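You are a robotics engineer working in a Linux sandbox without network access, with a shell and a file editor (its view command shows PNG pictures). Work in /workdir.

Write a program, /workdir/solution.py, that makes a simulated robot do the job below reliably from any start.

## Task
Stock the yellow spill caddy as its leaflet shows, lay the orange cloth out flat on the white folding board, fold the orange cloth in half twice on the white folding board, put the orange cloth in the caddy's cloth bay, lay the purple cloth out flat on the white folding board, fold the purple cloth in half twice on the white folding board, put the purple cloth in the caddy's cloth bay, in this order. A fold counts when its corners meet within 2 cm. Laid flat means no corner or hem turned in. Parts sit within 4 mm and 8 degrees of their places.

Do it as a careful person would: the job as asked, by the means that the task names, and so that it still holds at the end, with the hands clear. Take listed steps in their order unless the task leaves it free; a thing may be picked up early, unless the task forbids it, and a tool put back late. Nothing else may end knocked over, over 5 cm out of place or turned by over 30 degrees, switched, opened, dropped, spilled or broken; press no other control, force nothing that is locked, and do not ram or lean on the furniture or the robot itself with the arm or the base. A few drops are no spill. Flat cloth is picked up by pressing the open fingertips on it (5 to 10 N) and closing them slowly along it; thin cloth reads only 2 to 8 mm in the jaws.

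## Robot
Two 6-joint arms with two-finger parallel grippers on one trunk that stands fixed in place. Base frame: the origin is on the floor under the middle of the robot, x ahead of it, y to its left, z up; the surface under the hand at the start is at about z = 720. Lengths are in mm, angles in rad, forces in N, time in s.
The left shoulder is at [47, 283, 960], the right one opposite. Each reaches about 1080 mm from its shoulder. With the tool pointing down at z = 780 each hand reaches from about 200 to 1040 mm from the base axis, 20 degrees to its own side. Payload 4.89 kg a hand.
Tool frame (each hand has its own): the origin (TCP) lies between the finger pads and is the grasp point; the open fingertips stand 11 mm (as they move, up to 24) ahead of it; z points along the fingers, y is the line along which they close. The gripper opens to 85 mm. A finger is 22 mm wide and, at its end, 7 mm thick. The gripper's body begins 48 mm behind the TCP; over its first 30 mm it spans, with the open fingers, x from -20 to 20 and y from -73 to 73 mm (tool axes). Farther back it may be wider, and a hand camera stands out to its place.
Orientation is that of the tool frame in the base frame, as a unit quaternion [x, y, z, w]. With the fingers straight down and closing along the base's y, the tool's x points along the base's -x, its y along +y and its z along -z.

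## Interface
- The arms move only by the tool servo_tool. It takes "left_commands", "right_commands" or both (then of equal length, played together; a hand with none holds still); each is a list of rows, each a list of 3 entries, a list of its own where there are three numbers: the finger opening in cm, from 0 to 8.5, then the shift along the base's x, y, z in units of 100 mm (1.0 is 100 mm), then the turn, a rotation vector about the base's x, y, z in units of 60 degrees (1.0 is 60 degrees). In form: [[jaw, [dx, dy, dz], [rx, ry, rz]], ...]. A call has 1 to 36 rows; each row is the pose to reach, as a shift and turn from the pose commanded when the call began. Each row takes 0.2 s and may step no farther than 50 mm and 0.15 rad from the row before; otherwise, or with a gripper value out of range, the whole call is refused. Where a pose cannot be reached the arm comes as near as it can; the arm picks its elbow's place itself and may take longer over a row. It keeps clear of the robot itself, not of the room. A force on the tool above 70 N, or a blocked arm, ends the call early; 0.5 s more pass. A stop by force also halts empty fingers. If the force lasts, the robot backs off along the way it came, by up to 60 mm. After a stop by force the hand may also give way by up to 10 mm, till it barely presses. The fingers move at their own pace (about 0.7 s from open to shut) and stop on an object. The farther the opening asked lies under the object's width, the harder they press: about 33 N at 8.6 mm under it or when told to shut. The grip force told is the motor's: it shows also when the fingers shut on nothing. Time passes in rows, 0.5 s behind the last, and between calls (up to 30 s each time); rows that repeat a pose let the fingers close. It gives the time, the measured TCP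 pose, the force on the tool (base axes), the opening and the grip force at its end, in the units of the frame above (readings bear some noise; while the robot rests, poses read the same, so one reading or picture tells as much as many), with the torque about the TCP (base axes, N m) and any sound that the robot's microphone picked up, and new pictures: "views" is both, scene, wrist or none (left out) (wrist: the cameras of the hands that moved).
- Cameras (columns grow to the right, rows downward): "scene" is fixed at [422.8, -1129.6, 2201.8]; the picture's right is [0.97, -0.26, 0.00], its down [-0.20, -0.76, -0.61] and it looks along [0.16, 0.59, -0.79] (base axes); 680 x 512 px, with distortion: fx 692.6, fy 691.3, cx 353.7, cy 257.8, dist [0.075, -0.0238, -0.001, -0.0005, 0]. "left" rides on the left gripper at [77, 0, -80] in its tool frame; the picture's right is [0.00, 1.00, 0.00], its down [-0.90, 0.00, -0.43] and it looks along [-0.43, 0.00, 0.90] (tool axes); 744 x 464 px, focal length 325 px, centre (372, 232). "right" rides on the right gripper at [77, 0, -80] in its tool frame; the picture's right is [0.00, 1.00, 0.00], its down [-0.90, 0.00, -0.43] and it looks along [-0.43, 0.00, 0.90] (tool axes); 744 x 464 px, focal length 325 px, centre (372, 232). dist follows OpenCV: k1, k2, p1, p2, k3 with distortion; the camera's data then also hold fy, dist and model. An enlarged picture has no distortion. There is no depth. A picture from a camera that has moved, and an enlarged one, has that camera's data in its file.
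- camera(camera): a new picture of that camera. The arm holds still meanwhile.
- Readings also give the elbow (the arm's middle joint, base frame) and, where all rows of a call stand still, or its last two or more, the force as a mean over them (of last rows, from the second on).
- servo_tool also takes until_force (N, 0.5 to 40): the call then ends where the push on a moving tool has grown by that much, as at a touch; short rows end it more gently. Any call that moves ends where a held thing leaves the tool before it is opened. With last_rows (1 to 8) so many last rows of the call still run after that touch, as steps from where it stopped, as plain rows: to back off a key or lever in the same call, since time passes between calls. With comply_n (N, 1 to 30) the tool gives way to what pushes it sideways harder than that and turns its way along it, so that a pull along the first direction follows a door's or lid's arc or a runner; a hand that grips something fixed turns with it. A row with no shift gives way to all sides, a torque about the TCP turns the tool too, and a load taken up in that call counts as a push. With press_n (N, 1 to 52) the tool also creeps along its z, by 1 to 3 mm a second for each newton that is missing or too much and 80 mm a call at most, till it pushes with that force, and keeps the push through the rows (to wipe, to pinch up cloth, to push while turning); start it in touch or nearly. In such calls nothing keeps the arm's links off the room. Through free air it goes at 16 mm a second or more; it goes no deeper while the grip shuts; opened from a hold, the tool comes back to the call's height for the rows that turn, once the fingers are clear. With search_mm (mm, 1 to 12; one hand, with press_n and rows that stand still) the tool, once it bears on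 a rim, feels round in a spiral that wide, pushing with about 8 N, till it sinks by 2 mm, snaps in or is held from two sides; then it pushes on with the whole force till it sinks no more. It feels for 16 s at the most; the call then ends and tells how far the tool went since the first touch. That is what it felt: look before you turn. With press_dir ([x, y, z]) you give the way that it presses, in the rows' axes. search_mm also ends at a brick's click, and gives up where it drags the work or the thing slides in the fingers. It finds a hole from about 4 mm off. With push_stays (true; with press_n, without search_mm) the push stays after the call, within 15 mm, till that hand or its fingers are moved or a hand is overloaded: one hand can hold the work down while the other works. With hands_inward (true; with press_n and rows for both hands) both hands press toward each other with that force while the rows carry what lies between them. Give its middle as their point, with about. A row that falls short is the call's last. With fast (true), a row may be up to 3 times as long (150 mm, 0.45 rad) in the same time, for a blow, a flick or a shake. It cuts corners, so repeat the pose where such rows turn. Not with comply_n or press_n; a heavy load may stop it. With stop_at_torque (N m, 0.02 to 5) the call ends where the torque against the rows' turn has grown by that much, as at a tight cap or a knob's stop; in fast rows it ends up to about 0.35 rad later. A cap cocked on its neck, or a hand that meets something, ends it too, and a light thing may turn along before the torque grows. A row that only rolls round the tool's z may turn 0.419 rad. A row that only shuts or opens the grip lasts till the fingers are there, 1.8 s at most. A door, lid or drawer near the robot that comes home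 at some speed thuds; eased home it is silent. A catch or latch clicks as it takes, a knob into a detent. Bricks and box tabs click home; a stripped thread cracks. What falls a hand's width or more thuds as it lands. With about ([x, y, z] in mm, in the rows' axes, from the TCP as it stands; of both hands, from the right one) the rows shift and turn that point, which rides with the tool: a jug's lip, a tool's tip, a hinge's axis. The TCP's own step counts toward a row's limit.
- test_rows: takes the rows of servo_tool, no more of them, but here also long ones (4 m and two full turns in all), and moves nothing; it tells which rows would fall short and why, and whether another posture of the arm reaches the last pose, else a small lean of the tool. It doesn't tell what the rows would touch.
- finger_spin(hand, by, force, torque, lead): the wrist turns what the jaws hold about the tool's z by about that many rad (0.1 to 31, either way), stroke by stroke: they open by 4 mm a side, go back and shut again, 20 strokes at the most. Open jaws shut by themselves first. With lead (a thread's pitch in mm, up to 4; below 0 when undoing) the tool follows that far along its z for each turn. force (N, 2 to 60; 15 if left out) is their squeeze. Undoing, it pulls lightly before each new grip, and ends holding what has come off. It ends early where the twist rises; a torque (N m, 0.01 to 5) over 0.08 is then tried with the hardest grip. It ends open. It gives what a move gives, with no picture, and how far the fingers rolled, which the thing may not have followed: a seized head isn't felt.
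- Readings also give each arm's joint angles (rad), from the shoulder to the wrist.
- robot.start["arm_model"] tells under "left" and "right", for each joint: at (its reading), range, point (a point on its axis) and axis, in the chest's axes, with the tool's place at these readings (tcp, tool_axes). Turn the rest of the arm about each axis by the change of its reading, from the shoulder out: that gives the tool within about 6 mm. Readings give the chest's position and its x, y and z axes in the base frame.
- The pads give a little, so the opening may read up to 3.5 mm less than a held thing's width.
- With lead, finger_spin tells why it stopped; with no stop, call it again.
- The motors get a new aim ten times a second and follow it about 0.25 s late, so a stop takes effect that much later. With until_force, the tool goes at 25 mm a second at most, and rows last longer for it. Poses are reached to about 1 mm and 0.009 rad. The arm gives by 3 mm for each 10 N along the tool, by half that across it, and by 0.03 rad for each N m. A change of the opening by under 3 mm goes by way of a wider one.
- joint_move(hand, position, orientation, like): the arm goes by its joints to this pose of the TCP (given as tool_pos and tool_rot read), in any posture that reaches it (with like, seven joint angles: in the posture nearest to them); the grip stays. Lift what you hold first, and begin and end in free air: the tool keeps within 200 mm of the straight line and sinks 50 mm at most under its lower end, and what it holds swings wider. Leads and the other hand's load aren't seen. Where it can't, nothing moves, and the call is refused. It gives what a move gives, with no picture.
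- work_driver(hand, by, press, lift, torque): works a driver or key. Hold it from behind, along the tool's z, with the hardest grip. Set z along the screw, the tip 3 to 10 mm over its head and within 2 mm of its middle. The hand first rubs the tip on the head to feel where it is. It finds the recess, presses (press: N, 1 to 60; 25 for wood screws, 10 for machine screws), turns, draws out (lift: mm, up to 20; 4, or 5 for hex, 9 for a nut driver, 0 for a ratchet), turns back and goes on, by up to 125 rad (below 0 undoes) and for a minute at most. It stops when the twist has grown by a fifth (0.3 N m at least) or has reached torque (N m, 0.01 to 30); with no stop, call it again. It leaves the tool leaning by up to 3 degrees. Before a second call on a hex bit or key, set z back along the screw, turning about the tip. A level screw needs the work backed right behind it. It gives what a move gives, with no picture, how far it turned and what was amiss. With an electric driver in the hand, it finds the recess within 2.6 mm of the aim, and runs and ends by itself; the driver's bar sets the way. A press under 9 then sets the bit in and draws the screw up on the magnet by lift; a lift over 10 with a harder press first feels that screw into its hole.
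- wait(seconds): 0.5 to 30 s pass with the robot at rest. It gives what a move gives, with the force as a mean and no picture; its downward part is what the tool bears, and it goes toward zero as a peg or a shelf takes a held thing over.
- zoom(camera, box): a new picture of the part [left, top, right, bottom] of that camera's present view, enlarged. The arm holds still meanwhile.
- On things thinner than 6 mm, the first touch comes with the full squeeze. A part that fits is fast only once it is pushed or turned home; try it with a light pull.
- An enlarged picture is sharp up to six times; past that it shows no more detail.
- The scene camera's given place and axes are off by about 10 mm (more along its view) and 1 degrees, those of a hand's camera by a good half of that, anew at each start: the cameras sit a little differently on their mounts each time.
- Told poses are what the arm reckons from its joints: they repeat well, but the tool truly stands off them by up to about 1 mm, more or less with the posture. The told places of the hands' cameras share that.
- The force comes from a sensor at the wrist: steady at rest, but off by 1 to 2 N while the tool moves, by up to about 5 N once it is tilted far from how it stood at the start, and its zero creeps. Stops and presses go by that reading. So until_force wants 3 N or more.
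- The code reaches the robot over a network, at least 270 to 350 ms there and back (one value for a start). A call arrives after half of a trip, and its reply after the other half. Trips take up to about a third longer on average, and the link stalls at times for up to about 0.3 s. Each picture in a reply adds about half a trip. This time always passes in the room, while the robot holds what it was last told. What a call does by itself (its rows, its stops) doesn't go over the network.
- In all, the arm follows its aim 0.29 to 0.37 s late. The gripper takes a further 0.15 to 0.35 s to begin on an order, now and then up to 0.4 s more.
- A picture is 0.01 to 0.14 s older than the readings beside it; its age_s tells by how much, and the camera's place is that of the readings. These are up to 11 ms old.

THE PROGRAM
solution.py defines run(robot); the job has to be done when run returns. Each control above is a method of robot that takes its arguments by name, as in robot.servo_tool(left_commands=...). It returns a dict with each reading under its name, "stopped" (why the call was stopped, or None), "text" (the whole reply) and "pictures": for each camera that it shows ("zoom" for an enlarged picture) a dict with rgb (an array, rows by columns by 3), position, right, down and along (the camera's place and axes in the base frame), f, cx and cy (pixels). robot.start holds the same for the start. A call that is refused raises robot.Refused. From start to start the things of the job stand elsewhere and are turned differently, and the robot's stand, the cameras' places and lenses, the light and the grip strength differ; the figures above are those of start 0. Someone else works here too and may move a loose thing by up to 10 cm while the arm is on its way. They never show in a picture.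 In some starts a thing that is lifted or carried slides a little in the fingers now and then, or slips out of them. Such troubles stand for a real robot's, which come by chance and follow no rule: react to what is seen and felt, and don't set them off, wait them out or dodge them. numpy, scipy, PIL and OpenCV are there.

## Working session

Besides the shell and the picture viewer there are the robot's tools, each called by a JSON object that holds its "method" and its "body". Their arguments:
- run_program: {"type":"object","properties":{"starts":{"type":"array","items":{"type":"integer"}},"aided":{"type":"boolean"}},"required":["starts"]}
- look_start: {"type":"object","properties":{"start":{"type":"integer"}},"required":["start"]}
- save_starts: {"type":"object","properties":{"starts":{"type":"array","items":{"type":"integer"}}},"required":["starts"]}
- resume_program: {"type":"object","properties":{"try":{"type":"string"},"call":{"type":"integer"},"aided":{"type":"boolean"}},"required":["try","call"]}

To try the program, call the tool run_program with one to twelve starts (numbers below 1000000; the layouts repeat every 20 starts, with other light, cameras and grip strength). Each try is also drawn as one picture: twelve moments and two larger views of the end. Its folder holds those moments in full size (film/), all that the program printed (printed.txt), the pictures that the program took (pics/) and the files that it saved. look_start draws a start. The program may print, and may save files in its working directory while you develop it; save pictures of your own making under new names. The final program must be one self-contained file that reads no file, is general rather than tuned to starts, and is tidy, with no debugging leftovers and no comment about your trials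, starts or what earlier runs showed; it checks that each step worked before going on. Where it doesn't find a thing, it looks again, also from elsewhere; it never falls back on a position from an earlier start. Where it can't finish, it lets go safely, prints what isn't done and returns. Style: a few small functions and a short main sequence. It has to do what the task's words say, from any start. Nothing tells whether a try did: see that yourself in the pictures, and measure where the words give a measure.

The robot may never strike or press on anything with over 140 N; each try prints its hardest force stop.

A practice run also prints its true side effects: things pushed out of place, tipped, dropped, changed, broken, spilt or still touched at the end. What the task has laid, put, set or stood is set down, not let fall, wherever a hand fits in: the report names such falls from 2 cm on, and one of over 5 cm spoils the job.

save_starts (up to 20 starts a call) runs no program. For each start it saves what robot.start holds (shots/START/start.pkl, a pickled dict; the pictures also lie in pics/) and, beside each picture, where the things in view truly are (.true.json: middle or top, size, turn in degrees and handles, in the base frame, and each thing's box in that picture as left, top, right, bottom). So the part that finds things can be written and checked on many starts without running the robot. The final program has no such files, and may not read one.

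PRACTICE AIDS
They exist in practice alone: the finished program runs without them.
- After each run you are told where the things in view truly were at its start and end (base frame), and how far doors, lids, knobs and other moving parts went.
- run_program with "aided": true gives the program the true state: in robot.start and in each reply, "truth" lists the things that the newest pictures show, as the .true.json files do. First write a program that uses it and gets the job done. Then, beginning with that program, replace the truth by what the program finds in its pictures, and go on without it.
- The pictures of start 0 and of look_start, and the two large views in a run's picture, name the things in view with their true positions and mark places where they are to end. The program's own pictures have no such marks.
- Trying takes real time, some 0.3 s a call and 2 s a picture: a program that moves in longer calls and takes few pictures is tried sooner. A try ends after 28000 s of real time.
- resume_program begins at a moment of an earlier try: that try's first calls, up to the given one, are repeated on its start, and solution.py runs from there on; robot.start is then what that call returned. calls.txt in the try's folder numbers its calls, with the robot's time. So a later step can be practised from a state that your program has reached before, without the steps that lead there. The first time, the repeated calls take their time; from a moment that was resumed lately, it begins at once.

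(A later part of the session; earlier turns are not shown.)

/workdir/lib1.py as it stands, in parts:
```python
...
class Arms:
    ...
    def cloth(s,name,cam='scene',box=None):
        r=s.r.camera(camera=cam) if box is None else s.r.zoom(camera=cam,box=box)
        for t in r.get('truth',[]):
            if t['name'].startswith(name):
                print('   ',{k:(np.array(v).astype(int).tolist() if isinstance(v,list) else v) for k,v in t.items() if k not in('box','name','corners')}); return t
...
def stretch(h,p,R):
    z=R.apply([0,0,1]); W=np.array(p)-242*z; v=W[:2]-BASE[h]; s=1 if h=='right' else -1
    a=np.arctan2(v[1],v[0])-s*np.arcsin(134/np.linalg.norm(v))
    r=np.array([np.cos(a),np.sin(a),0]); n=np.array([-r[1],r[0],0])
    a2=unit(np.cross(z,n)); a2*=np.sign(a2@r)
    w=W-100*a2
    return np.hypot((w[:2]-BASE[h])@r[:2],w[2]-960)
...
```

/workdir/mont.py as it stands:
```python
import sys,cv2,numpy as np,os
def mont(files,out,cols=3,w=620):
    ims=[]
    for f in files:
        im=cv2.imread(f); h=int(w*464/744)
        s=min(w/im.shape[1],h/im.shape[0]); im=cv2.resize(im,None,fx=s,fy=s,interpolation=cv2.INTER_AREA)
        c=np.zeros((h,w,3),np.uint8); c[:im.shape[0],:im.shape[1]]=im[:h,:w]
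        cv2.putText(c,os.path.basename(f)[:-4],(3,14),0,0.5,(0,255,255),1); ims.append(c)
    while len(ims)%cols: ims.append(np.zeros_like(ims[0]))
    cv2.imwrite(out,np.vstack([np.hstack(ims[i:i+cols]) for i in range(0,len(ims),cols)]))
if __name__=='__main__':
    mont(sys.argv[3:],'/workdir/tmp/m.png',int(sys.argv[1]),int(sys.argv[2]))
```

View /workdir/tmp/m.png

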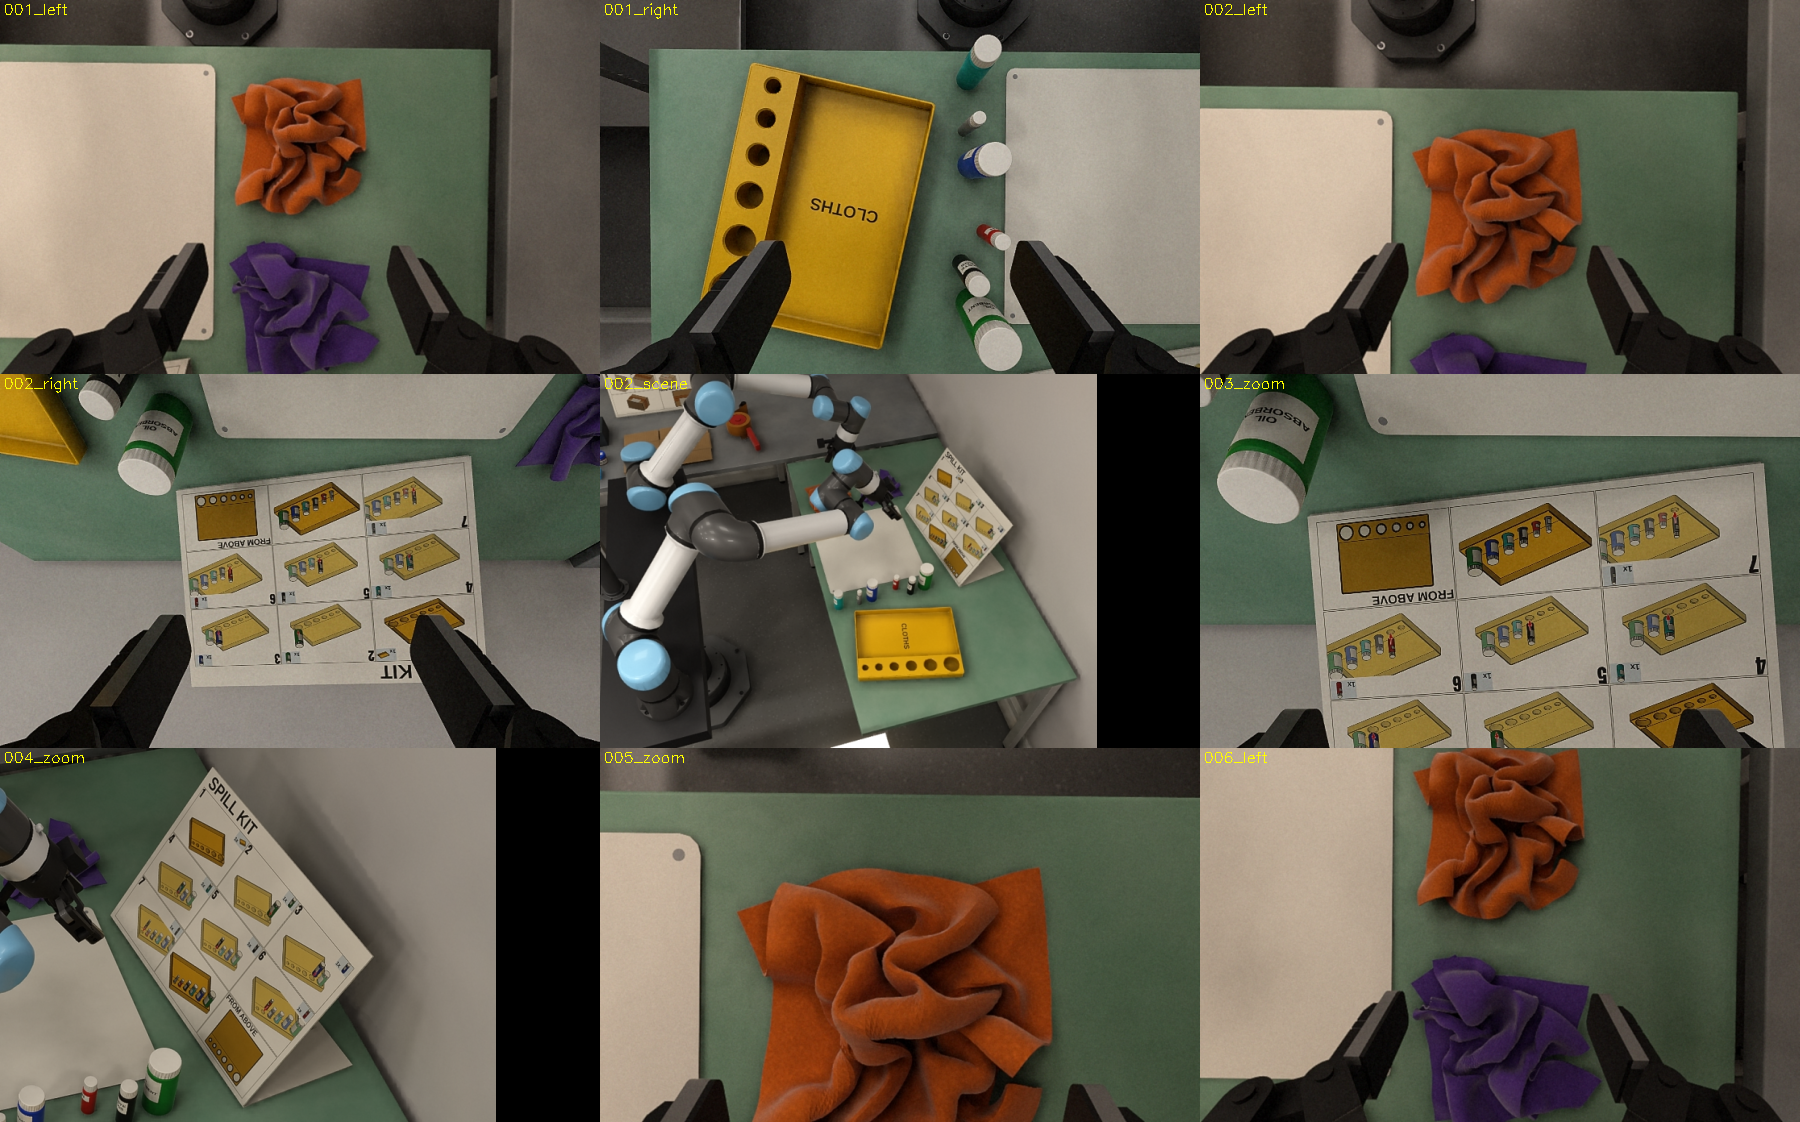

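```bash
mkdir -p /workdir/src; cd /workdir; cat > src/a_core.py <<'EOF'
"""Stock the spill caddy, then flatten, fold and stow the orange and the purple cloth.

Lengths are in mm and angles in degrees, in the robot's base frame.
"""
import cv2
import numpy as np
from scipy.optimize import least_squares
from scipy.spatial.transform import Rotation as Rot

HANDS = ('left', 'right')
SIDE = {'left': 1, 'right': -1}
TABLE_Z = 720.0
BOARD_Z = 723.0
BOARD_SIZE = 360.0
UP = np.array([0.0, 0.0, 1.0])
CAMERA_AT = np.array([77.0, 0.0, -80.0])
CAMERA_ALONG = np.array([-0.43, 0.0, 0.903])


class Failed(Exception):
    """A step did not do what it should."""


# ---------------------------------------------------------------- geometry

def unit(v):
    return np.asarray(v, float) / np.linalg.norm(v)


def heading(v):
    return np.degrees(np.arctan2(v[1], v[0]))


def toward(angle):
    return np.array([np.cos(np.radians(angle)), np.sin(np.radians(angle))])


def wrap(angle, period=360):
    return (angle + period / 2) % period - period / 2


def at(xy, z):
    return np.array([xy[0], xy[1], z], float)


def spin(angle):
    return Rot.from_euler('z', angle, degrees=True)


def ori(yaw=0.0, lean=0.0):
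    """Fingers down, the camera behind them as seen along yaw, the tips leaning ahead by lean."""
    return spin(yaw) * Rot.from_euler('y', 180 - lean, degrees=True)


def tip_length(jaw):
    """How far the fingertips stand ahead of the TCP at this opening."""
    return float(np.interp(jaw, [10, 25, 40, 60, 72, 85], [24, 23.7, 22.3, 18.5, 15.2, 10.7]))


def in_reach(hand, pos, rot):
    """Whether the arm gets to this pose with a little to spare."""
    axis = rot.apply(UP)
    wrist = np.asarray(pos) - 242 * axis - [60, 420 * SIDE[hand], 960]
    span = np.linalg.norm(wrist[:2])
    out = at(toward(heading(wrist) + SIDE[hand] * np.degrees(np.arcsin(min(1, 134 / span)))), 0)
    link = unit(np.cross(axis, np.cross(UP, out)))
    end = wrist - 100 * link * np.sign(link @ out)
    return np.hypot(end @ out, end[2]) < 800


# ---------------------------------------------------------------- pictures

class View:
    """A hand camera's picture, with its mount error and colour cast taken out."""

    def __init__(self, picture, mount=np.zeros(6), gain=np.ones(3)):
        told = np.array([picture['right'], picture['down'], picture['along']], float).T
        self.picture = picture
        self.centre = np.asarray(picture['position']) + told @ mount[:3]
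        self.axes = told @ Rot.from_rotvec(mount[3:], degrees=True).as_matrix()
        self.lens = np.array([[picture['f'], 0, picture['cx'] - 0.5],
                              [0, picture['f'], picture['cy'] - 0.5], [0, 0, 1]])
        self.gain = gain

    def pixel(self, points):
        p = (np.asarray(points, float) - self.centre) @ self.axes @ self.lens.T
        return p[..., :2] / np.maximum(p[..., 2:], 1e-6)

    def point(self, pixels, z):
        """Where the rays through these pixels meet the level z."""
        pixels = np.asarray(pixels, float)
        rays = np.insert(pixels, 2, 1, axis=-1) @ np.linalg.inv(self.lens).T @ self.axes.T
        return self.centre + rays * (z - self.centre[2]) / rays[..., 2:]

    def sample(self, points):
        """Colours (0 to 1, the board near 0.8) at a grid of points; black outside the picture."""
        px = self.pixel(points).astype(np.float32)
        rgb = cv2.remap(self.picture['rgb'].astype(np.float32), px[..., 0], px[..., 1], cv2.INTER_LINEAR)
        return rgb * (self.gain / 255).astype(np.float32)


class Plan:
    """A view redrawn from straight above on the level z; columns run along x, rows along y."""

    def __init__(self, view, centre, half, z, scale=1.0):
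        self.scale = scale
        self.origin = np.asarray(centre[:2], float) - half
        steps = np.arange(0, 2 * half, scale)
        x, y = np.meshgrid(self.origin[0] + steps, self.origin[1] + steps)
        self.rgb = view.sample(np.dstack([x, y, np.full_like(x, z)]))

    def xy(self, pixels):
        return self.origin + np.asarray(pixels, float) * self.scale

    def px(self, xy):
        return (np.asarray(xy, float)[..., :2] - self.origin) / self.scale


def disc(radius):
    size = 2 * int(round(radius)) + 1
    return cv2.getStructuringElement(cv2.MORPH_ELLIPSE, (size, size))


def outlines(mask):
    """Outer contours of a mask, the largest first."""
    found = cv2.findContours(mask.astype(np.uint8), cv2.RETR_EXTERNAL, cv2.CHAIN_APPROX_NONE)[0]
    return [c[:, 0] for c in sorted(found, key=cv2.contourArea, reverse=True)]


# ---------------------------------------------------------------- arms

class Arms:
    """Moves the hands to absolute poses and keeps the newest readings."""

    def __init__(self, robot):
        self.robot = robot
        self.note(robot.start)
        self.jaw = {h: 0.0 if self.read(h, 'finger_force') > 8 else min(85.0, self.width(h)) for h in HANDS}
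        self.mount = {h: np.zeros(6) for h in HANDS}
        self.gain = {h: np.ones(3) for h in HANDS}

    def note(self, reply):
        self.reply = reply
        self.pos = {h: self.read(h, 'tool_pos') for h in HANDS}
        self.rot = {h: Rot.from_quat(self.read(h, 'tool_rot')) for h in HANDS}

    def read(self, hand, name):
        return np.array(self.reply[f'{hand}_{name}'], float)

    def width(self, hand):
        return float(self.read(hand, 'grip_width'))

    def play(self, paths, **options):
        """Plays one list of (position, rotation, opening) a hand; tells whether a touch ended it."""
        for first in range(0, len(next(iter(paths.values()))), 36):
            rows = {h: path[first:first + 36] for h, path in paths.items()}
            commands = {f'{h}_commands': [[jaw / 10, ((pos - self.pos[h]) / 100).tolist(),
                                           ((rot * self.rot[h].inv()).as_rotvec(degrees=True) / 60).tolist()]
                                          for pos, rot, jaw in rows[h]] for h in rows}
            self.note(self.robot.servo_tool(**commands, **options))
            self.jaw.update({h: rows[h][-1][2] for h in rows})
            if 'out of reach' in self.reply['text']:
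                raise Failed('a pose was out of reach')
            if self.reply['stopped']:
                if 'until_force' in options or 'search_mm' in options:
                    return True
                raise Failed(f"a move was stopped ({self.reply['stopped']})")
        return False

    def go(self, goals, step=45, hold=0, **options):
        """Moves through the goals: one (position, rotation, opening) a hand, or a list; None keeps."""
        goals = {h: g if isinstance(g, list) else [g] for h, g in goals.items()}
        paths = {h: [(self.pos[h], self.rot[h], self.jaw[h])] for h in goals}
        for leg in zip(*goals.values()):
            ends = {h: [old if new is None else new for old, new in zip(paths[h][-1], goal)]
                    for h, goal in zip(goals, leg)}
            shift = {h: np.asarray(ends[h][0]) - paths[h][-1][0] for h in goals}
            turn = {h: (ends[h][1] * paths[h][-1][1].inv()).as_rotvec() for h in goals}
            count = 1 + int(max(max(np.linalg.norm(shift[h]) / step, np.linalg.norm(turn[h]) / 0.14) for h in goals))
            for h, path in paths.items():
                pos, rot, _ = path[-1]
                path += [(pos + shift[h] * t, Rot.from_rotvec(turn[h] * t) * rot, ends[h][2])
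                         for t in np.arange(1, count + 1) / count]
        return self.play({h: path[1:] + path[-1:] * hold for h, path in paths.items()}, **options)

    def look(self, hand, box=None):
        if box is None:
            picture = self.robot.camera(camera=hand)['pictures'][hand]
        else:
            picture = self.robot.zoom(camera=hand, box=[int(b) for b in box])['pictures']['zoom']
        return View(picture, self.mount[hand], self.gain[hand])


def facing(target, distance, rot):
    """The TCP position from which the hand's camera looks straight at the target."""
    return np.asarray(target) - rot.apply(CAMERA_AT + distance * CAMERA_ALONG)
EOF
cat > src/dev.py <<'EOF'


def show(A, tag=''):
    r = A.reply
    print(tag, 't=%.1f' % r['time'], *['%s p=%s F=%s w=%.1f g=%.0f;' % (h[0], r[h+'_tool_pos'], r[h+'_force'], r[h+'_grip_width'], r[h+'_finger_force']) for h in HANDS], r['stopped'] or '')
EOF
cat src/a_core.py src/dev.py > solution.py; cat >> solution.py <<'EOF'
PARK={'left':([600,420,1000],ori(0),85),'right':([600,-420,1000],ori(0),85)}
def run(robot):
    A=Arms(robot)
    A.go({h:(at(A.pos[h],1000),None,85) for h in HANDS}); A.go(PARK)
    B=np.array([785,30,723.])
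    for h in HANDS:
        s=SIDE[h]
        for yaw,lean,dist in [(0,-15,400),(-s*50,10,360),(-s*110,-5,330),(-s*60,-35,380),(s*45,-15,330),(0,20,380)]:
            R=ori(yaw,lean); p=facing(B,dist,R); print(h,yaw,lean,p.round(),in_reach(h,p,R))
            try: A.go({h:(p,R,85)},hold=1)
            except Failed as e: print(e, A.reply['text'][:300])
            A.look(h)
        A.go({h:PARK[h]})
    h='right'
    for T,d,R in [([800,-220,780],330,ori(0,-15)),([820,-400,750],330,ori(0,-15)),([820,-400,750],330,ori(-90,-10)),([800,-200,780],300,ori(-90,0)),([800,-200,760],260,ori(0,15)),([800,-490,750],220,ori(0,0))]:
        p=facing(T,d,R); print(p.round(),in_reach(h,p,R))
        try: A.go({h:(p,R,85)},hold=1)
        except Failed as e: print(e, A.reply['text'][:300])
        A.look(h)
    A.look(h,[272,132,472,332])
EOF
python3 -c "
import solution as s, numpy as np
import lib1
for y,l in [(0,0),(30,20),(-90,15)]: print((s.ori(y,l)*lib1.ori(y,l,y).inv()).magnitude())
print(lib1.stretch('right',[950,-200,815],s.ori(0,10)), s.in_reach('right',[950,-200,815],s.ori(0,10)))
"
```

```text
1.2246467991473532e-16
2.2743409008872835e-16
2.513613718096991e-16
771.0055421625624 True
```

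{"method": "run_program", "body": {"starts": [0,3,7], "aided": true}}

```text
start 0: the program ran to its end; ended at 68 s after 41 calls; force stops 0; side effects: none; picture: runs/035_start0/film.png
truly, at the start (base frame, mm): spill caddy middle [798.0, -406.0, 735.0], turned -102.0 degrees; granule shaker middle [936.0, -196.0, 772.0], turned -97.0 degrees; degreaser bottle middle [741.0, -199.0, 767.0], turned -84.0 degrees; glove tube middle [620.0, -204.0, 762.0], turned -105.0 degrees; waste bag tube middle [879.0, -211.0, 762.0], turned -90.0 degrees; test strip tube middle [834.0, -180.0, 755.0], turned -93.0 degrees; bag tie tube middle [692.0, -209.0, 757.0], turned -108.0 degrees; orange cloth middle [704.0, 321.0, 736.0], its own corners [[745.0, 402.0, 721.0], [621.0, 398.0, 721.0], [648.0, 230.0, 724.0], [787.0, 245.0, 747.0]], 34% lying open; white folding board top [785.0, 30.0, 723.0], turned -90.0 degrees; caddy's cloth bay top [805.0, -376.0, 724.0], turned -102.0 degrees; purple cloth middle [919.0, 318.0, 733.0], its own corners [[958.0, 425.0, 732.0], [866.0, 414.0, 721.0], [864.0, 229.0, 721.0], [1009.0, 255.0, 721.0]], 34% lying open
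truly, at the end (base frame, mm): spill caddy middle [798.0, -406.0, 735.0], turned -102.0 degrees; granule shaker middle [936.0, -196.0, 772.0], turned -97.0 degrees; degreaser bottle middle [741.0, -199.0, 767.0], turned -84.0 degrees; glove tube middle [620.0, -204.0, 762.0], turned -105.0 degrees; waste bag tube middle [879.0, -211.0, 762.0], turned -90.0 degrees; test strip tube middle [834.0, -180.0, 755.0], turned -93.0 degrees; bag tie tube middle [692.0, -209.0, 757.0], turned -108.0 degrees; orange cloth middle [704.0, 321.0, 736.0], its own corners [[745.0, 402.0, 721.0], [621.0, 398.0, 721.0], [648.0, 230.0, 724.0], [787.0, 245.0, 747.0]], 34% lying open; white folding board top [785.0, 30.0, 723.0], turned -90.0 degrees; caddy's cloth bay top [805.0, -376.0, 724.0], turned -102.0 degrees; purple cloth middle [919.0, 318.0, 733.0], its own corners [[958.0, 425.0, 732.0], [866.0, 414.0, 721.0], [864.0, 229.0, 721.0], [1009.0, 255.0, 721.0]], 34% lying open
left 0 -15 [ 766.   30. 1019.] False
left -50 10 [708. 121. 951.] True
left -110 -5 [801.  73. 946.] True
left -60 -35 [825. -39. 988.] False
a pose was out of reach time: 16.2
left_tool_pos: [809.7, 30.6, 961.8]
left_tool_rot: [0.709, 0.691, 0.081, -0.116]
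left_force: [-0.2, 0.2, 0.4]
left_torque: [-0.03, -0.02, -0.01]
left_grip_width: 85.3
left_finger_force: 0.0
left_joint angles: [0.389, 1.251, 0.0, 0.019, 1.119, 1.812, -1.189]
left_elbow: [430.9, 260.1, 1092
left 45 -15 [781.  26. 950.] True
a pose was out of reach time: 18.1
left_tool_pos: [807.4, 31.1, 960.6]
left_tool_rot: [0.685, 0.715, 0.079, -0.116]
left_force: [-0.1, 0.1, 0.0]
left_torque: [0.01, -0.01, -0.02]
left_grip_width: 85.3
left_finger_force: 0.0
left_joint angles: [0.387, 1.236, 0.0, 0.054, 1.127, 1.803, -1.122]
left_elbow: [429.1, 261.8, 1100.
left 0 20 [614.  30. 941.] True
right 0 -15 [ 766.   30. 1019.] False
a pose was out of reach time: 29.0
left_tool_pos: [600.6, 419.8, 1000.0]
left_tool_rot: [-0.002, 1.0, 0.001, -0.002]
left_force: [0.0, 0.2, 0.0]
left_torque: [0.01, -0.01, 0.0]
left_grip_width: 85.3
left_finger_force: 0.0
left_joint angles: [-0.25, 0.136, 0.0, 1.796, 1.93, 1.573, -0.246]
left_elbow: [118.0, 427.1, 1380.9]

right 50 10 [708. -61. 951.] True
right 110 -5 [801. -13. 946.] True
right 60 -35 [825.  99. 988.] False
a pose was out of reach time: 37.4
left_tool_pos: [600.3, 420.1, 999.7]
left_tool_rot: [-0.002, 1.0, 0.001, -0.002]
left_force: [0.2, -0.2, -0.5]
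left_torque: [0.05, 0.01, 0.01]
left_grip_width: 85.3
left_finger_force: 0.0
left_joint angles: [-0.25, 0.136, 0.0, 1.798, 1.93, 1.573, -0.246]
left_elbow: [117.0, 427.0, 1380.8]
right -45 -15 [781.  34. 950.] True
a pose was out of reach time: 39.1
left_tool_pos: [600.4, 419.8, 999.8]
left_tool_rot: [-0.002, 1.0, 0.001, -0.002]
left_force: [-0.4, -0.4, -0.2]
left_torque: [0.07, -0.05, 0.0]
left_grip_width: 85.3
left_finger_force: 0.1
left_joint angles: [-0.25, 0.136, 0.0, 1.796, 1.93, 1.573, -0.246]
left_elbow: [117.0, 427.0, 1380.8
right 0 20 [614.  30. 941.] True
[ 794. -220. 1007.] True
[ 814. -400.  977.] True
[ 820. -374.  976.] True
[ 800. -148.  971.] True
[ 726. -200.  900.] True
[ 782. -490.  869.] True

start 3: the program ran to its end; ended at 68 s after 41 calls; force stops 0; side effects: none; picture: runs/035_start3/film.png
truly, at the start (base frame, mm): spill caddy middle [847.0, -418.0, 735.0], turned -78.0 degrees; granule shaker middle [937.0, -202.0, 772.0], turned -77.0 degrees; degreaser bottle middle [743.0, -217.0, 767.0], turned -93.0 degrees; glove tube middle [614.0, -215.0, 762.0], turned -91.0 degrees; waste bag tube middle [873.0, -223.0, 762.0], turned -99.0 degrees; test strip tube middle [790.0, -214.0, 755.0], turned -90.0 degrees; bag tie tube middle [661.0, -197.0, 757.0], turned -96.0 degrees; orange cloth middle [704.0, 321.0, 736.0], its own corners [[745.0, 402.0, 721.0], [621.0, 398.0, 721.0], [648.0, 230.0, 724.0], [787.0, 245.0, 747.0]], 34% lying open; white folding board top [785.0, 30.0, 723.0], turned -90.0 degrees; caddy's cloth bay top [840.0, -387.0, 724.0], turned -78.0 degrees; purple cloth middle [919.0, 318.0, 733.0], its own corners [[958.0, 425.0, 732.0], [866.0, 414.0, 721.0], [864.0, 229.0, 721.0],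 [1009.0, 255.0, 721.0]], 34% lying open; lab towel middle [150.0, -918.0, 903.0], its own corners [[-17.0, -804.0, 901.0], [-15.0, -809.0, 903.0], [-9.0, -808.0, 904.0], [-4.0, -808.0, 906.0]], 27% lying open
truly, at the end (base frame, mm): spill caddy middle [847.0, -418.0, 735.0], turned -78.0 degrees; granule shaker middle [937.0, -202.0, 772.0], turned -77.0 degrees; degreaser bottle middle [743.0, -217.0, 767.0], turned -93.0 degrees; glove tube middle [614.0, -215.0, 762.0], turned -91.0 degrees; waste bag tube middle [873.0, -223.0, 762.0], turned -99.0 degrees; test strip tube middle [790.0, -214.0, 755.0], turned -90.0 degrees; bag tie tube middle [661.0, -197.0, 757.0], turned -96.0 degrees; orange cloth middle [704.0, 321.0, 736.0], its own corners [[745.0, 402.0, 721.0], [621.0, 398.0, 721.0], [648.0, 230.0, 724.0], [787.0, 245.0, 747.0]], 34% lying open; white folding board top [785.0, 30.0, 723.0], turned -90.0 degrees; caddy's cloth bay top [840.0, -387.0, 724.0], turned -78.0 degrees; purple cloth middle [919.0, 318.0, 733.0], its own corners [[958.0, 425.0, 732.0], [866.0, 414.0, 721.0], [864.0, 229.0, 721.0], [1009.0, 255.0, 721.0]], 34% lying open
left 0 -15 [ 766.   30. 1019.] False
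left -50 10 [708. 121. 951.] True
left -110 -5 [801.  73. 946.] True
left -60 -35 [825. -39. 988.] False
a pose was out of reach time: 15.8
left_tool_pos: [809.5, 31.1, 961.3]
left_tool_rot: [0.71, 0.69, 0.08, -0.116]
left_force: [-0.9, 0.9, 1.3]
left_torque: [-0.15, -0.11, -0.03]
left_grip_width: 85.1
left_finger_force: 0.1
left_joint angles: [0.387, 1.227, 0.0, 0.073, 1.148, 1.812, -1.194]
left_elbow: [428.0, 262.0, 1104.0]
left 45 -15 [781.  26. 950.] True
a pose was out of reach time: 17.6
left_tool_pos: [807.3, 32.4, 960.4]
left_tool_rot: [0.686, 0.714, 0.078, -0.116]
left_force: [0.0, 0.3, 0.6]
left_torque: [-0.07, 0.0, -0.01]
left_grip_width: 85.1
left_finger_force: 0.1
left_joint angles: [0.386, 1.21, 0.0, 0.108, 1.157, 1.801, -1.127]
left_elbow: [426.1, 263.8, 1111.1]

left 0 20 [614.  30. 941.] True
right 0 -15 [ 766.   30. 1019.] False
a pose was out of reach time: 28.6
left_tool_pos: [599.8, 419.7, 999.9]
left_tool_rot: [0.001, 1.0, 0.001, 0.004]
left_force: [-1.0, 0.2, 0.8]
left_torque: [-0.01, -0.14, -0.02]
left_grip_width: 85.1
left_finger_force: 0.1
left_joint angles: [-0.251, 0.129, 0.0, 1.808, 1.944, 1.569, -0.253]
left_elbow: [114.7, 427.2, 1381.
right 50 10 [708. -61. 951.] True
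right 110 -5 [801. -13. 946.] True
right 60 -35 [825.  99. 988.] False
a pose was out of reach time: 37.2
left_tool_pos: [599.5, 420.2, 1000.0]
left_tool_rot: [0.001, 1.0, 0.001, 0.004]
left_force: [0.0, -0.1, 1.0]
left_torque: [0.01, 0.01, -0.02]
left_grip_width: 85.1
left_finger_force: 0.0
left_joint angles: [-0.251, 0.129, 0.0, 1.808, 1.944, 1.569, -0.253]
left_elbow: [114.7, 427.2, 1381.0
right -45 -15 [781.  34. 950.] True
a pose was out of reach time: 38.9
left_tool_pos: [599.7, 419.7, 999.9]
left_tool_rot: [0.001, 1.0, 0.001, 0.004]
left_force: [-0.5, 0.2, 1.2]
left_torque: [-0.05, -0.07, -0.02]
left_grip_width: 85.1
left_finger_force: 0.1
left_joint angles: [-0.251, 0.129, 0.0, 1.808, 1.944, 1.571, -0.253]
left_elbow: [114.7, 427.2, 1381.
right 0 20 [614.  30. 941.] True
[ 794. -220. 1007.] True
[ 814. -400.  977.] True
[ 820. -374.  976.] True
[ 800. -148.  971.] True
[ 726. -200.  900.] True
[ 782. -490.  869.] True

start 7: the program ran to its end; ended at 68 s after 41 calls; force stops 0; side effects: none; picture: runs/035_start7/film.png
truly, at the start (base frame, mm): spill caddy middle [845.0, -418.0, 735.0], turned -113.0 degrees; granule shaker middle [984.0, -198.0, 772.0], turned -77.0 degrees; degreaser bottle middle [756.0, -195.0, 767.0], turned -85.0 degrees; glove tube middle [652.0, -196.0, 762.0], turned -92.0 degrees; waste bag tube middle [876.0, -207.0, 762.0], turned -92.0 degrees; test strip tube middle [829.0, -188.0, 755.0], turned -73.0 degrees; bag tie tube middle [704.0, -217.0, 757.0], turned -93.0 degrees; orange cloth middle [704.0, 321.0, 736.0], its own corners [[745.0, 402.0, 721.0], [621.0, 398.0, 721.0], [648.0, 230.0, 724.0], [787.0, 245.0, 747.0]], 34% lying open; white folding board top [785.0, 30.0, 723.0],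 turned -90.0 degrees; caddy's cloth bay top [857.0, -390.0, 724.0], turned -113.0 degrees; purple cloth middle [919.0, 318.0, 733.0], its own corners [[958.0, 425.0, 732.0], [866.0, 414.0, 721.0], [864.0, 229.0, 721.0], [1009.0, 255.0, 721.0]], 34% lying open
truly, at the end (base frame, mm): spill caddy middle [845.0, -418.0, 735.0], turned -113.0 degrees; granule shaker middle [984.0, -198.0, 772.0], turned -77.0 degrees; degreaser bottle middle [756.0, -195.0, 767.0], turned -85.0 degrees; glove tube middle [652.0, -196.0, 762.0], turned -92.0 degrees; waste bag tube middle [876.0, -207.0, 762.0], turned -92.0 degrees; test strip tube middle [829.0, -188.0, 755.0], turned -73.0 degrees; bag tie tube middle [704.0, -217.0, 757.0], turned -93.0 degrees; orange cloth middle [704.0, 321.0, 736.0], its own corners [[745.0, 402.0, 721.0], [621.0, 398.0, 721.0], [648.0, 230.0, 724.0], [787.0, 245.0, 747.0]], 34% lying open; white folding board top [785.0, 30.0, 723.0], turned -90.0 degrees; caddy's cloth bay top [857.0, -390.0, 724.0], turned -113.0 degrees; purple cloth middle [919.0, 318.0, 733.0], its own corners [[958.0, 425.0, 732.0], [866.0, 414.0, 721.0], [864.0, 229.0, 721.0], [1009.0, 255.0, 721.0]], 34% lying open
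left 0 -15 [ 766.   30. 1019.] False
left -50 10 [708. 121. 951.] True
left -110 -5 [801.  73. 946.] True
left -60 -35 [825. -39. 988.] False
a pose was out of reach time: 15.6
left_tool_pos: [809.4, 30.6, 962.0]
left_tool_rot: [0.709, 0.69, 0.083, -0.115]
left_force: [0.3, 1.5, 1.2]
left_torque: [-0.29, 0.05, 0.04]
left_grip_width: 85.2
left_finger_force: 0.0
left_joint angles: [0.389, 1.213, 0.0, 0.099, 1.164, 1.815, -1.19]
left_elbow: [425.0, 261.9, 1109.1]
l
left 45 -15 [781.  26. 950.] True
a pose was out of reach time: 17.3
left_tool_pos: [807.0, 31.2, 960.1]
left_tool_rot: [0.685, 0.715, 0.08, -0.118]
left_force: [0.2, 1.6, 1.8]
left_torque: [-0.33, 0.03, 0.04]
left_grip_width: 85.2
left_finger_force: 0.0
left_joint angles: [0.387, 1.248, 0.0, 0.028, 1.114, 1.805, -1.121]
left_elbow: [431.0, 261.0, 1095.0]

left 0 20 [614.  30. 941.] True
right 0 -15 [ 766.   30. 1019.] False
a pose was out of reach time: 28.2
left_tool_pos: [599.6, 419.5, 1000.3]
left_tool_rot: [0.001, 1.0, 0.001, 0.001]
left_force: [0.7, 0.4, 0.9]
left_torque: [-0.05, 0.11, -0.02]
left_grip_width: 85.2
left_finger_force: 0.2
left_joint angles: [-0.25, 0.133, 0.0, 1.801, 1.936, 1.571, -0.251]
left_elbow: [116.0, 427.0, 1381.0]
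right 50 10 [708. -61. 951.] True
right 110 -5 [801. -13. 946.] True
right 60 -35 [825.  99. 988.] False
a pose was out of reach time: 37.0
left_tool_pos: [599.5, 419.7, 1000.2]
left_tool_rot: [0.001, 1.0, 0.001, 0.001]
left_force: [0.9, 0.1, 0.8]
left_torque: [-0.01, 0.13, -0.01]
left_grip_width: 85.2
left_finger_force: 0.0
left_joint angles: [-0.25, 0.133, 0.0, 1.801, 1.936, 1.571, -0.251]
left_elbow: [116.0, 427.0, 1381.0]
right -45 -15 [781.  34. 950.] True
a pose was out of reach time: 38.8
left_tool_pos: [599.6, 419.4, 1000.2]
left_tool_rot: [0.001, 1.0, 0.001, 0.0]
left_force: [1.1, 0.3, 0.4]
left_torque: [-0.04, 0.16, 0.0]
left_grip_width: 85.2
left_finger_force: 0.1
left_joint angles: [-0.25, 0.133, 0.0, 1.801, 1.934, 1.571, -0.251]
left_elbow: [116.0, 427.0, 1381.0]
rig
right 0 20 [614.  30. 941.] True
[ 794. -220. 1007.] True
[ 814. -400.  977.] True
[ 820. -374.  976.] True
[ 800. -148.  971.] True
[ 726. -200.  900.] True
[ 782. -490.  869.] True
```

```bash
cd /workdir; ls runs/035_start0/pics | head -8; cat runs/035_start0/pics/002_left.json 2>/dev/null; python3 mont.py 4 480 $(ls runs/035_start7/pics/*.png | grep -v 000_ | tail -16)
```

```text
000_left.json
000_left.png
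000_right.json
000_right.png
000_scene.json
000_scene.png
005_left.json
005_left.png
```

View /workdir/tmp/m.png

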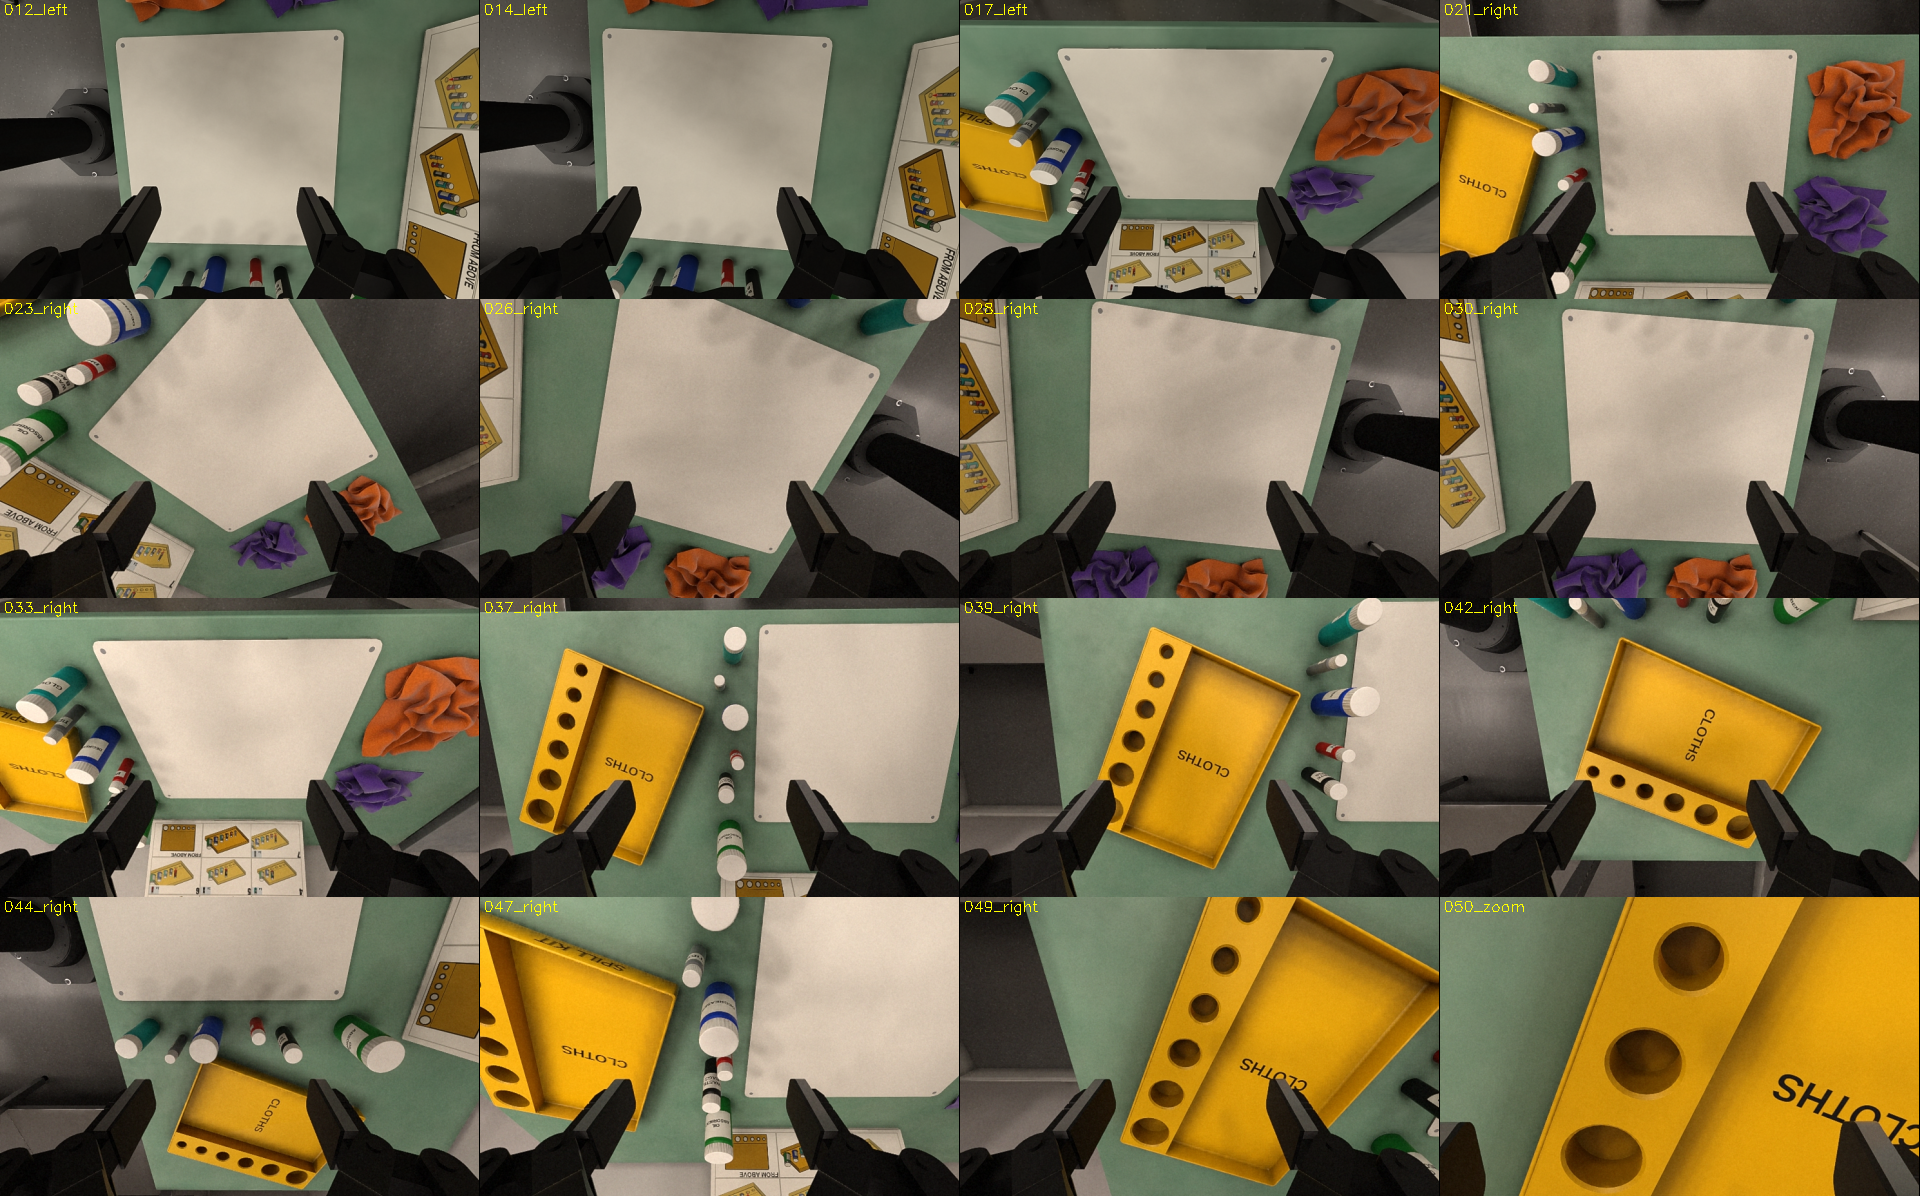

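```bash
cd /workdir; cat > src/b_calib.py <<'EOF'


# ---------------------------------------------------------------- board and calibration

def find_board(view):
    """Centre and corners of the white board, or None."""
    plan = Plan(view, view.point([372, 200], BOARD_Z), 400, BOARD_Z, 2.0)
    pale = plan.rgb.min(axis=2)
    mask = cv2.morphologyEx((pale > 0.68 * np.percentile(pale, 92)).astype(np.uint8), cv2.MORPH_OPEN, disc(16))
    for outline in outlines(mask):
        rect = cv2.minAreaRect(plan.xy(outline).astype(np.float32))
        if np.abs(np.array(rect[1]) - BOARD_SIZE).max() < 25:
            return np.array(rect[0]), cv2.boxPoints(rect)
    return None


def find_dot(view, near):
    """Pixel of the board's screw head near this place, or None."""
    plan = Plan(view, near, 26, BOARD_Z, 0.5)
    grey = cv2.GaussianBlur(plan.rgb.mean(axis=2), (0, 0), 1)
    around = cv2.morphologyEx(grey, cv2.MORPH_CLOSE, disc(13))
    dark = 1 - grey / (around + 1e-3)
    for outline in outlines((dark > 0.17) & (around > 0.6 * np.percentile(grey, 80))):
        middle, radius = cv2.minEnclosingCircle(outline)
        if 5 < radius < 10.5 and cv2.contourArea(outline) > 2.1 * radius ** 2:
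            weight = dark * cv2.circle(np.zeros_like(dark), np.int32(np.round(middle)), int(radius + 3), 1, -1)
            m = cv2.moments(np.maximum(weight - 0.06, 0))
            return view.pixel(at(plan.xy([m['m10'] / m['m00'], m['m01'] / m['m00']]), BOARD_Z))
    return None


def fit_mount(views, dots):
    """The mount error that makes all views agree on the screw heads, and what is left over (px)."""
    seen = [(view.picture, i, find_dot(view, dot)) for view in views for i, dot in enumerate(dots)]
    seen = [s for s in seen if s[2] is not None]
    if len(seen) < 10:
        return np.zeros(6), np.inf

    def misses(p):
        errors = [View(picture, p[:6]).pixel(at(p[7 + 2 * i:], p[6])) - pixel for picture, i, pixel in seen]
        return np.r_[np.ravel(errors), p[:3] / 30, p[3:6] / 3, (p[6] - BOARD_Z) / 3]

    fit = least_squares(misses, np.r_[np.zeros(6), BOARD_Z, np.ravel(dots)], loss='soft_l1', f_scale=0.4)
    return fit.x[:6], np.median(np.abs(fit.fun))
EOF
cat > off.py <<'EOF'
import json,glob,cv2,numpy as np,os,sys
def load(path):
    d=json.load(open(path[:-4]+'.json')); d['rgb']=cv2.imread(path)[...,::-1].copy()
    for k in('position','right','down','along'): d[k]=np.array(d[k])
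    return d
def truth(path):
    try: d=json.load(open(path[:-4]+'.true.json'))
    except Exception: return None
    return d
def src(*names):
    g={}
    exec('\n'.join(open(f).read() for f in sorted(glob.glob('/workdir/src/[a-y]_*.py'))),g)
    return g
def save(name,rgb):
    cv2.imwrite('/workdir/tmp/'+name,np.clip(rgb[...,::-1]*255,0,255).astype(np.uint8) if rgb.dtype!=np.uint8 else rgb[...,::-1])
def grid(ims,cols):
    h=max(i.shape[0] for i in ims); w=max(i.shape[1] for i in ims)
    out=[]
    for i in ims:
        if i.dtype!=np.uint8: i=np.clip(i*255,0,255).astype(np.uint8)
        if i.ndim==2: i=np.dstack([i]*3)
        c=np.zeros((h+2,w+2,3),np.uint8); c[:i.shape[0],:i.shape[1]]=i; out.append(c)
    while len(out)%cols: out.append(np.zeros_like(out[0]))
    return np.vstack([np.hstack(out[i:i+cols]) for i in range(0,len(out),cols)])
EOF
cat > tmp/t1.py <<'EOF'
import sys; sys.path.insert(0,'/workdir')
from off import *
globals().update(src())
np.set_printoptions(precision=2,suppress=True,linewidth=200)
for st in (0,3,7):
  for h in HANDS:
    F=[f for f in sorted(glob.glob(f'/workdir/runs/035_start{st}/pics/*_{h}.png')) if '000_' not in f][:6]
    V=[View(load(f)) for f in F]
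    b=find_board(V[0]); print(st,h,'board',b[0])
    dots=b[0]+(b[1]-b[0])*0.93
    seen=[(v.picture,i,find_dot(v,d)) for v in V for i,d in enumerate(dots)]; print(''.join('.' if s[2] is None else str(s[1]) for s in seen))
    seen=[s for s in seen if s[2] is not None]
    for mode in range(4):
        def misses(p):
            E=[]
            for pic,i,px in seen:
                pic=dict(pic)
                if mode&1: pic['f']*=1+p[-1]/100
                if mode&2: pic['cx']+=p[-2]; pic['cy']+=p[-3]
                E.append(View(pic,p[:6]).pixel(at(p[7+2*i:],p[6]))-px)
            return np.r_[np.ravel(E),p[:3]/30,p[3:6]/3,p[-3:]/100]
        f=least_squares(misses,np.r_[np.zeros(6),723,np.ravel(dots),0,0,0],loss='soft_l1',f_scale=0.4)
        print('  ',mode,f.x[:6],'z %.1f'%f.x[6],f.x[7:15].reshape(4,2).mean(0),'side %.1f'%np.linalg.norm(f.x[7:9]-f.x[9:11]),f.x[-3:],'rms %.2f'%np.sqrt(np.mean(f.fun[:-9]**2)))
EOF
python3 tmp/t1.py
```

```text
0 left board [788.61  31.45]
0..3012.01.30.23..230123
   0 [ 2.38 -3.5  -6.17  0.12 -0.46 -0.41] z 724.0 [783.8   29.97] side 334.3 [0. 0. 0.] rms 2.07
   1 [ 2.48 -3.61 -6.18  0.11 -0.48 -0.39] z 723.8 [783.79  29.97] side 333.8 [0.  0.  0.2] rms 2.07
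   2 [ 2.52 -3.35 -6.68  0.   -0.44 -0.42] z 723.9 [783.84  29.97] side 334.9 [0.93 0.24 0.  ] rms 2.04
   3 [ 2.65 -3.48 -5.88 -0.11 -0.52 -0.39] z 723.5 [783.8   29.96] side 332.7 [ 1.61 -0.13  0.53] rms 2.05
0 right board [781.65  27.51]
01.3.1230.230..301.30123
   0 [-1.    2.87 17.5  -0.04  0.55 -0.07] z 724.0 [784.62  29.61] side 334.7 [0. 0. 0.] rms 0.13
   1 [-1.38  2.47 17.43 -0.09  0.61 -0.13] z 723.7 [784.58  29.62] side 333.5 [0.   0.   0.48] rms 0.11
   2 [-1.03  2.53 17.33  0.06  0.55 -0.08] z 723.9 [784.66  29.61] side 335.1 [-0.98  0.01  0.  ] rms 0.11
   3 [-1.2   2.42 17.31 -0.01  0.6  -0.11] z 723.8 [784.62  29.61] side 334.3 [-0.59  0.11  0.3 ] rms 0.10
3 left board [784.66  30.52]
0..3012.01.3..23..2301.3
   0 [ 3.5   0.2  -7.3   0.03 -0.81 -0.12] z 724.1 [784.81  28.31] side 336.5 [0. 0. 0.] rms 0.10
   1 [ 3.39  0.34 -7.14  0.05 -0.8  -0.12] z 724.3 [784.81  28.29] side 336.8 [ 0.   0.  -0.2] rms 0.10
   2 [ 3.26  0.31 -5.85 -0.02 -0.9  -0.1 ] z 724.1 [784.8   28.29] side 335.2 [ 0.37 -0.81  0.  ] rms 0.08
   3 [ 3.22  0.35 -5.91  0.01 -0.89 -0.1 ] z 724.2 [784.8   28.28] side 335.5 [ 0.22 -0.76 -0.11] rms 0.08
3 right board [789.2   30.31]
01.3.1230.2301.301..0.23
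   0 [ -2.19  -4.18 -14.22   0.02  -0.08   0.26] z 722.2 [785.38  28.81] side 338.5 [0. 0. 0.] rms 0.08
   1 [ -1.9   -3.93 -14.27   0.06  -0.13   0.32] z 722.3 [785.42  28.8 ] side 339.4 [ 0.   0.  -0.3] rms 0.08
   2 [ -2.1   -3.97 -14.34  -0.03  -0.08   0.28] z 722.2 [785.37  28.8 ] side 338.5 [0.54 0.07 0.  ] rms 0.08
   3 [ -1.95  -3.9  -14.33   0.01  -0.11   0.3 ] z 722.3 [785.4  28.8] side 339.0 [ 0.33  0.06 -0.19] rms 0.07
7 left board [782.98  23.3 ]
01.3012.01.3..23..230..3
   0 [  7.12  -0.49 -12.29  -0.14  -0.19  -0.14] z 723.4 [783.9   29.22] side 332.2 [0. 0. 0.] rms 0.10
   1 [  7.22  -0.75 -12.48  -0.16  -0.2   -0.14] z 723.2 [783.91  29.23] side 331.7 [0.   0.   0.29] rms 0.09
   2 [  7.18  -0.63 -12.43  -0.1   -0.17  -0.15] z 723.4 [783.9   29.23] side 332.3 [-0.37  0.15  0.  ] rms 0.10
   3 [  7.24  -0.78 -12.54  -0.15  -0.19  -0.14] z 723.2 [783.91  29.23] side 331.8 [-0.13  0.08  0.26] rms 0.09
7 right board [781.02  27.73]
01.3.1230..301..01..01.3
   0 [ 7.49  5.2   1.12  0.29 -0.76  0.3 ] z 722.8 [784.77  28.  ] side 334.6 [0. 0. 0.] rms 0.13
   1 [ 7.27  4.97  1.18  0.26 -0.72  0.28] z 722.6 [784.75  28.02] side 333.9 [-0.    0.    0.26] rms 0.13
   2 [ 7.61  5.39  0.81  0.24 -0.75  0.28] z 722.9 [784.74  27.96] side 334.7 [0.46 0.14 0.  ] rms 0.13
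   3 [ 7.13  5.2   0.59  0.09 -0.66  0.2 ] z 722.5 [784.64  27.97] side 333.1 [1.34 0.22 0.6 ] rms 0.11
```

```bash
cd /workdir; cat > tmp/t2.py <<'EOF'
import sys; sys.path.insert(0,'/workdir')
from off import *
globals().update(src())
np.set_printoptions(precision=2,suppress=True,linewidth=200)
M={0:[-1.,2.87,17.5,-0.04,0.55,-0.07],3:[-2.19,-4.18,-14.22,0.02,-0.08,0.26],7:[7.49,5.2,1.12,0.29,-0.76,0.3]}
ims=[]
for st in (0,3,7):
    F=[f for f in sorted(glob.glob(f'/workdir/runs/035_start{st}/pics/*_right.png')) if '000_' not in f]
    V=[View(load(f),np.array(M[st])) for f in F]
    # dot spacing over board size
    P=Plan(V[0],[785,30],200,723,0.25); g=P.rgb[...,0]
    prof=np.gradient(cv2.GaussianBlur(g[300:700].mean(0)[None],(0,0),2)[0]); a,b=prof[:200].argmax(),1400+prof[1400:].argmin()
    prof=np.gradient(cv2.GaussianBlur(g[:,300:700].mean(1)[None],(0,0),2)[0]); c,d=prof[:200].argmax(),1400+prof[1400:].argmin()
    print('board',(b-a)/4,(d-c)/4)
    T={t['name']:t for t in truth(f'/workdir/shots/{st}/pics/000_scene.png')}
    row=[]
    for n in ['granule shaker','degreaser bottle','glove tube','waste bag tube','test strip tube','bag tie tube']:
        if n not in T: continue
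        t=T[n]; r=t['size'][0]/2
        a,z=np.meshgrid(np.radians(t['yaw']-90+np.arange(-120,120,1.)),np.arange(830,720,-0.5))
        for v in (V[10],):
            row.append(v.sample(np.dstack([t['centre'][0]+r*np.cos(a),t['centre'][1]+r*np.sin(a),z])))
    ims+=row+[np.zeros((4,4,3))]*(6-len(row))
    t=T['spill caddy']
    save(f'caddy{st}.png',Plan(V[8],t['centre'],210,750,0.5).rgb)
save('m.png',grid(ims,6))
EOF
python3 tmp/t2.py
```

```text
board 358.75 359.25Traceback (most recent call last):
  File "/workdir/tmp/t2.py", line 15, in <module>
    T={t['name']:t for t in truth(f'/workdir/shots/{st}/pics/000_scene.png')}
       ~^^^^^^^^
TypeError: string indices must be integers, not 'str'
```

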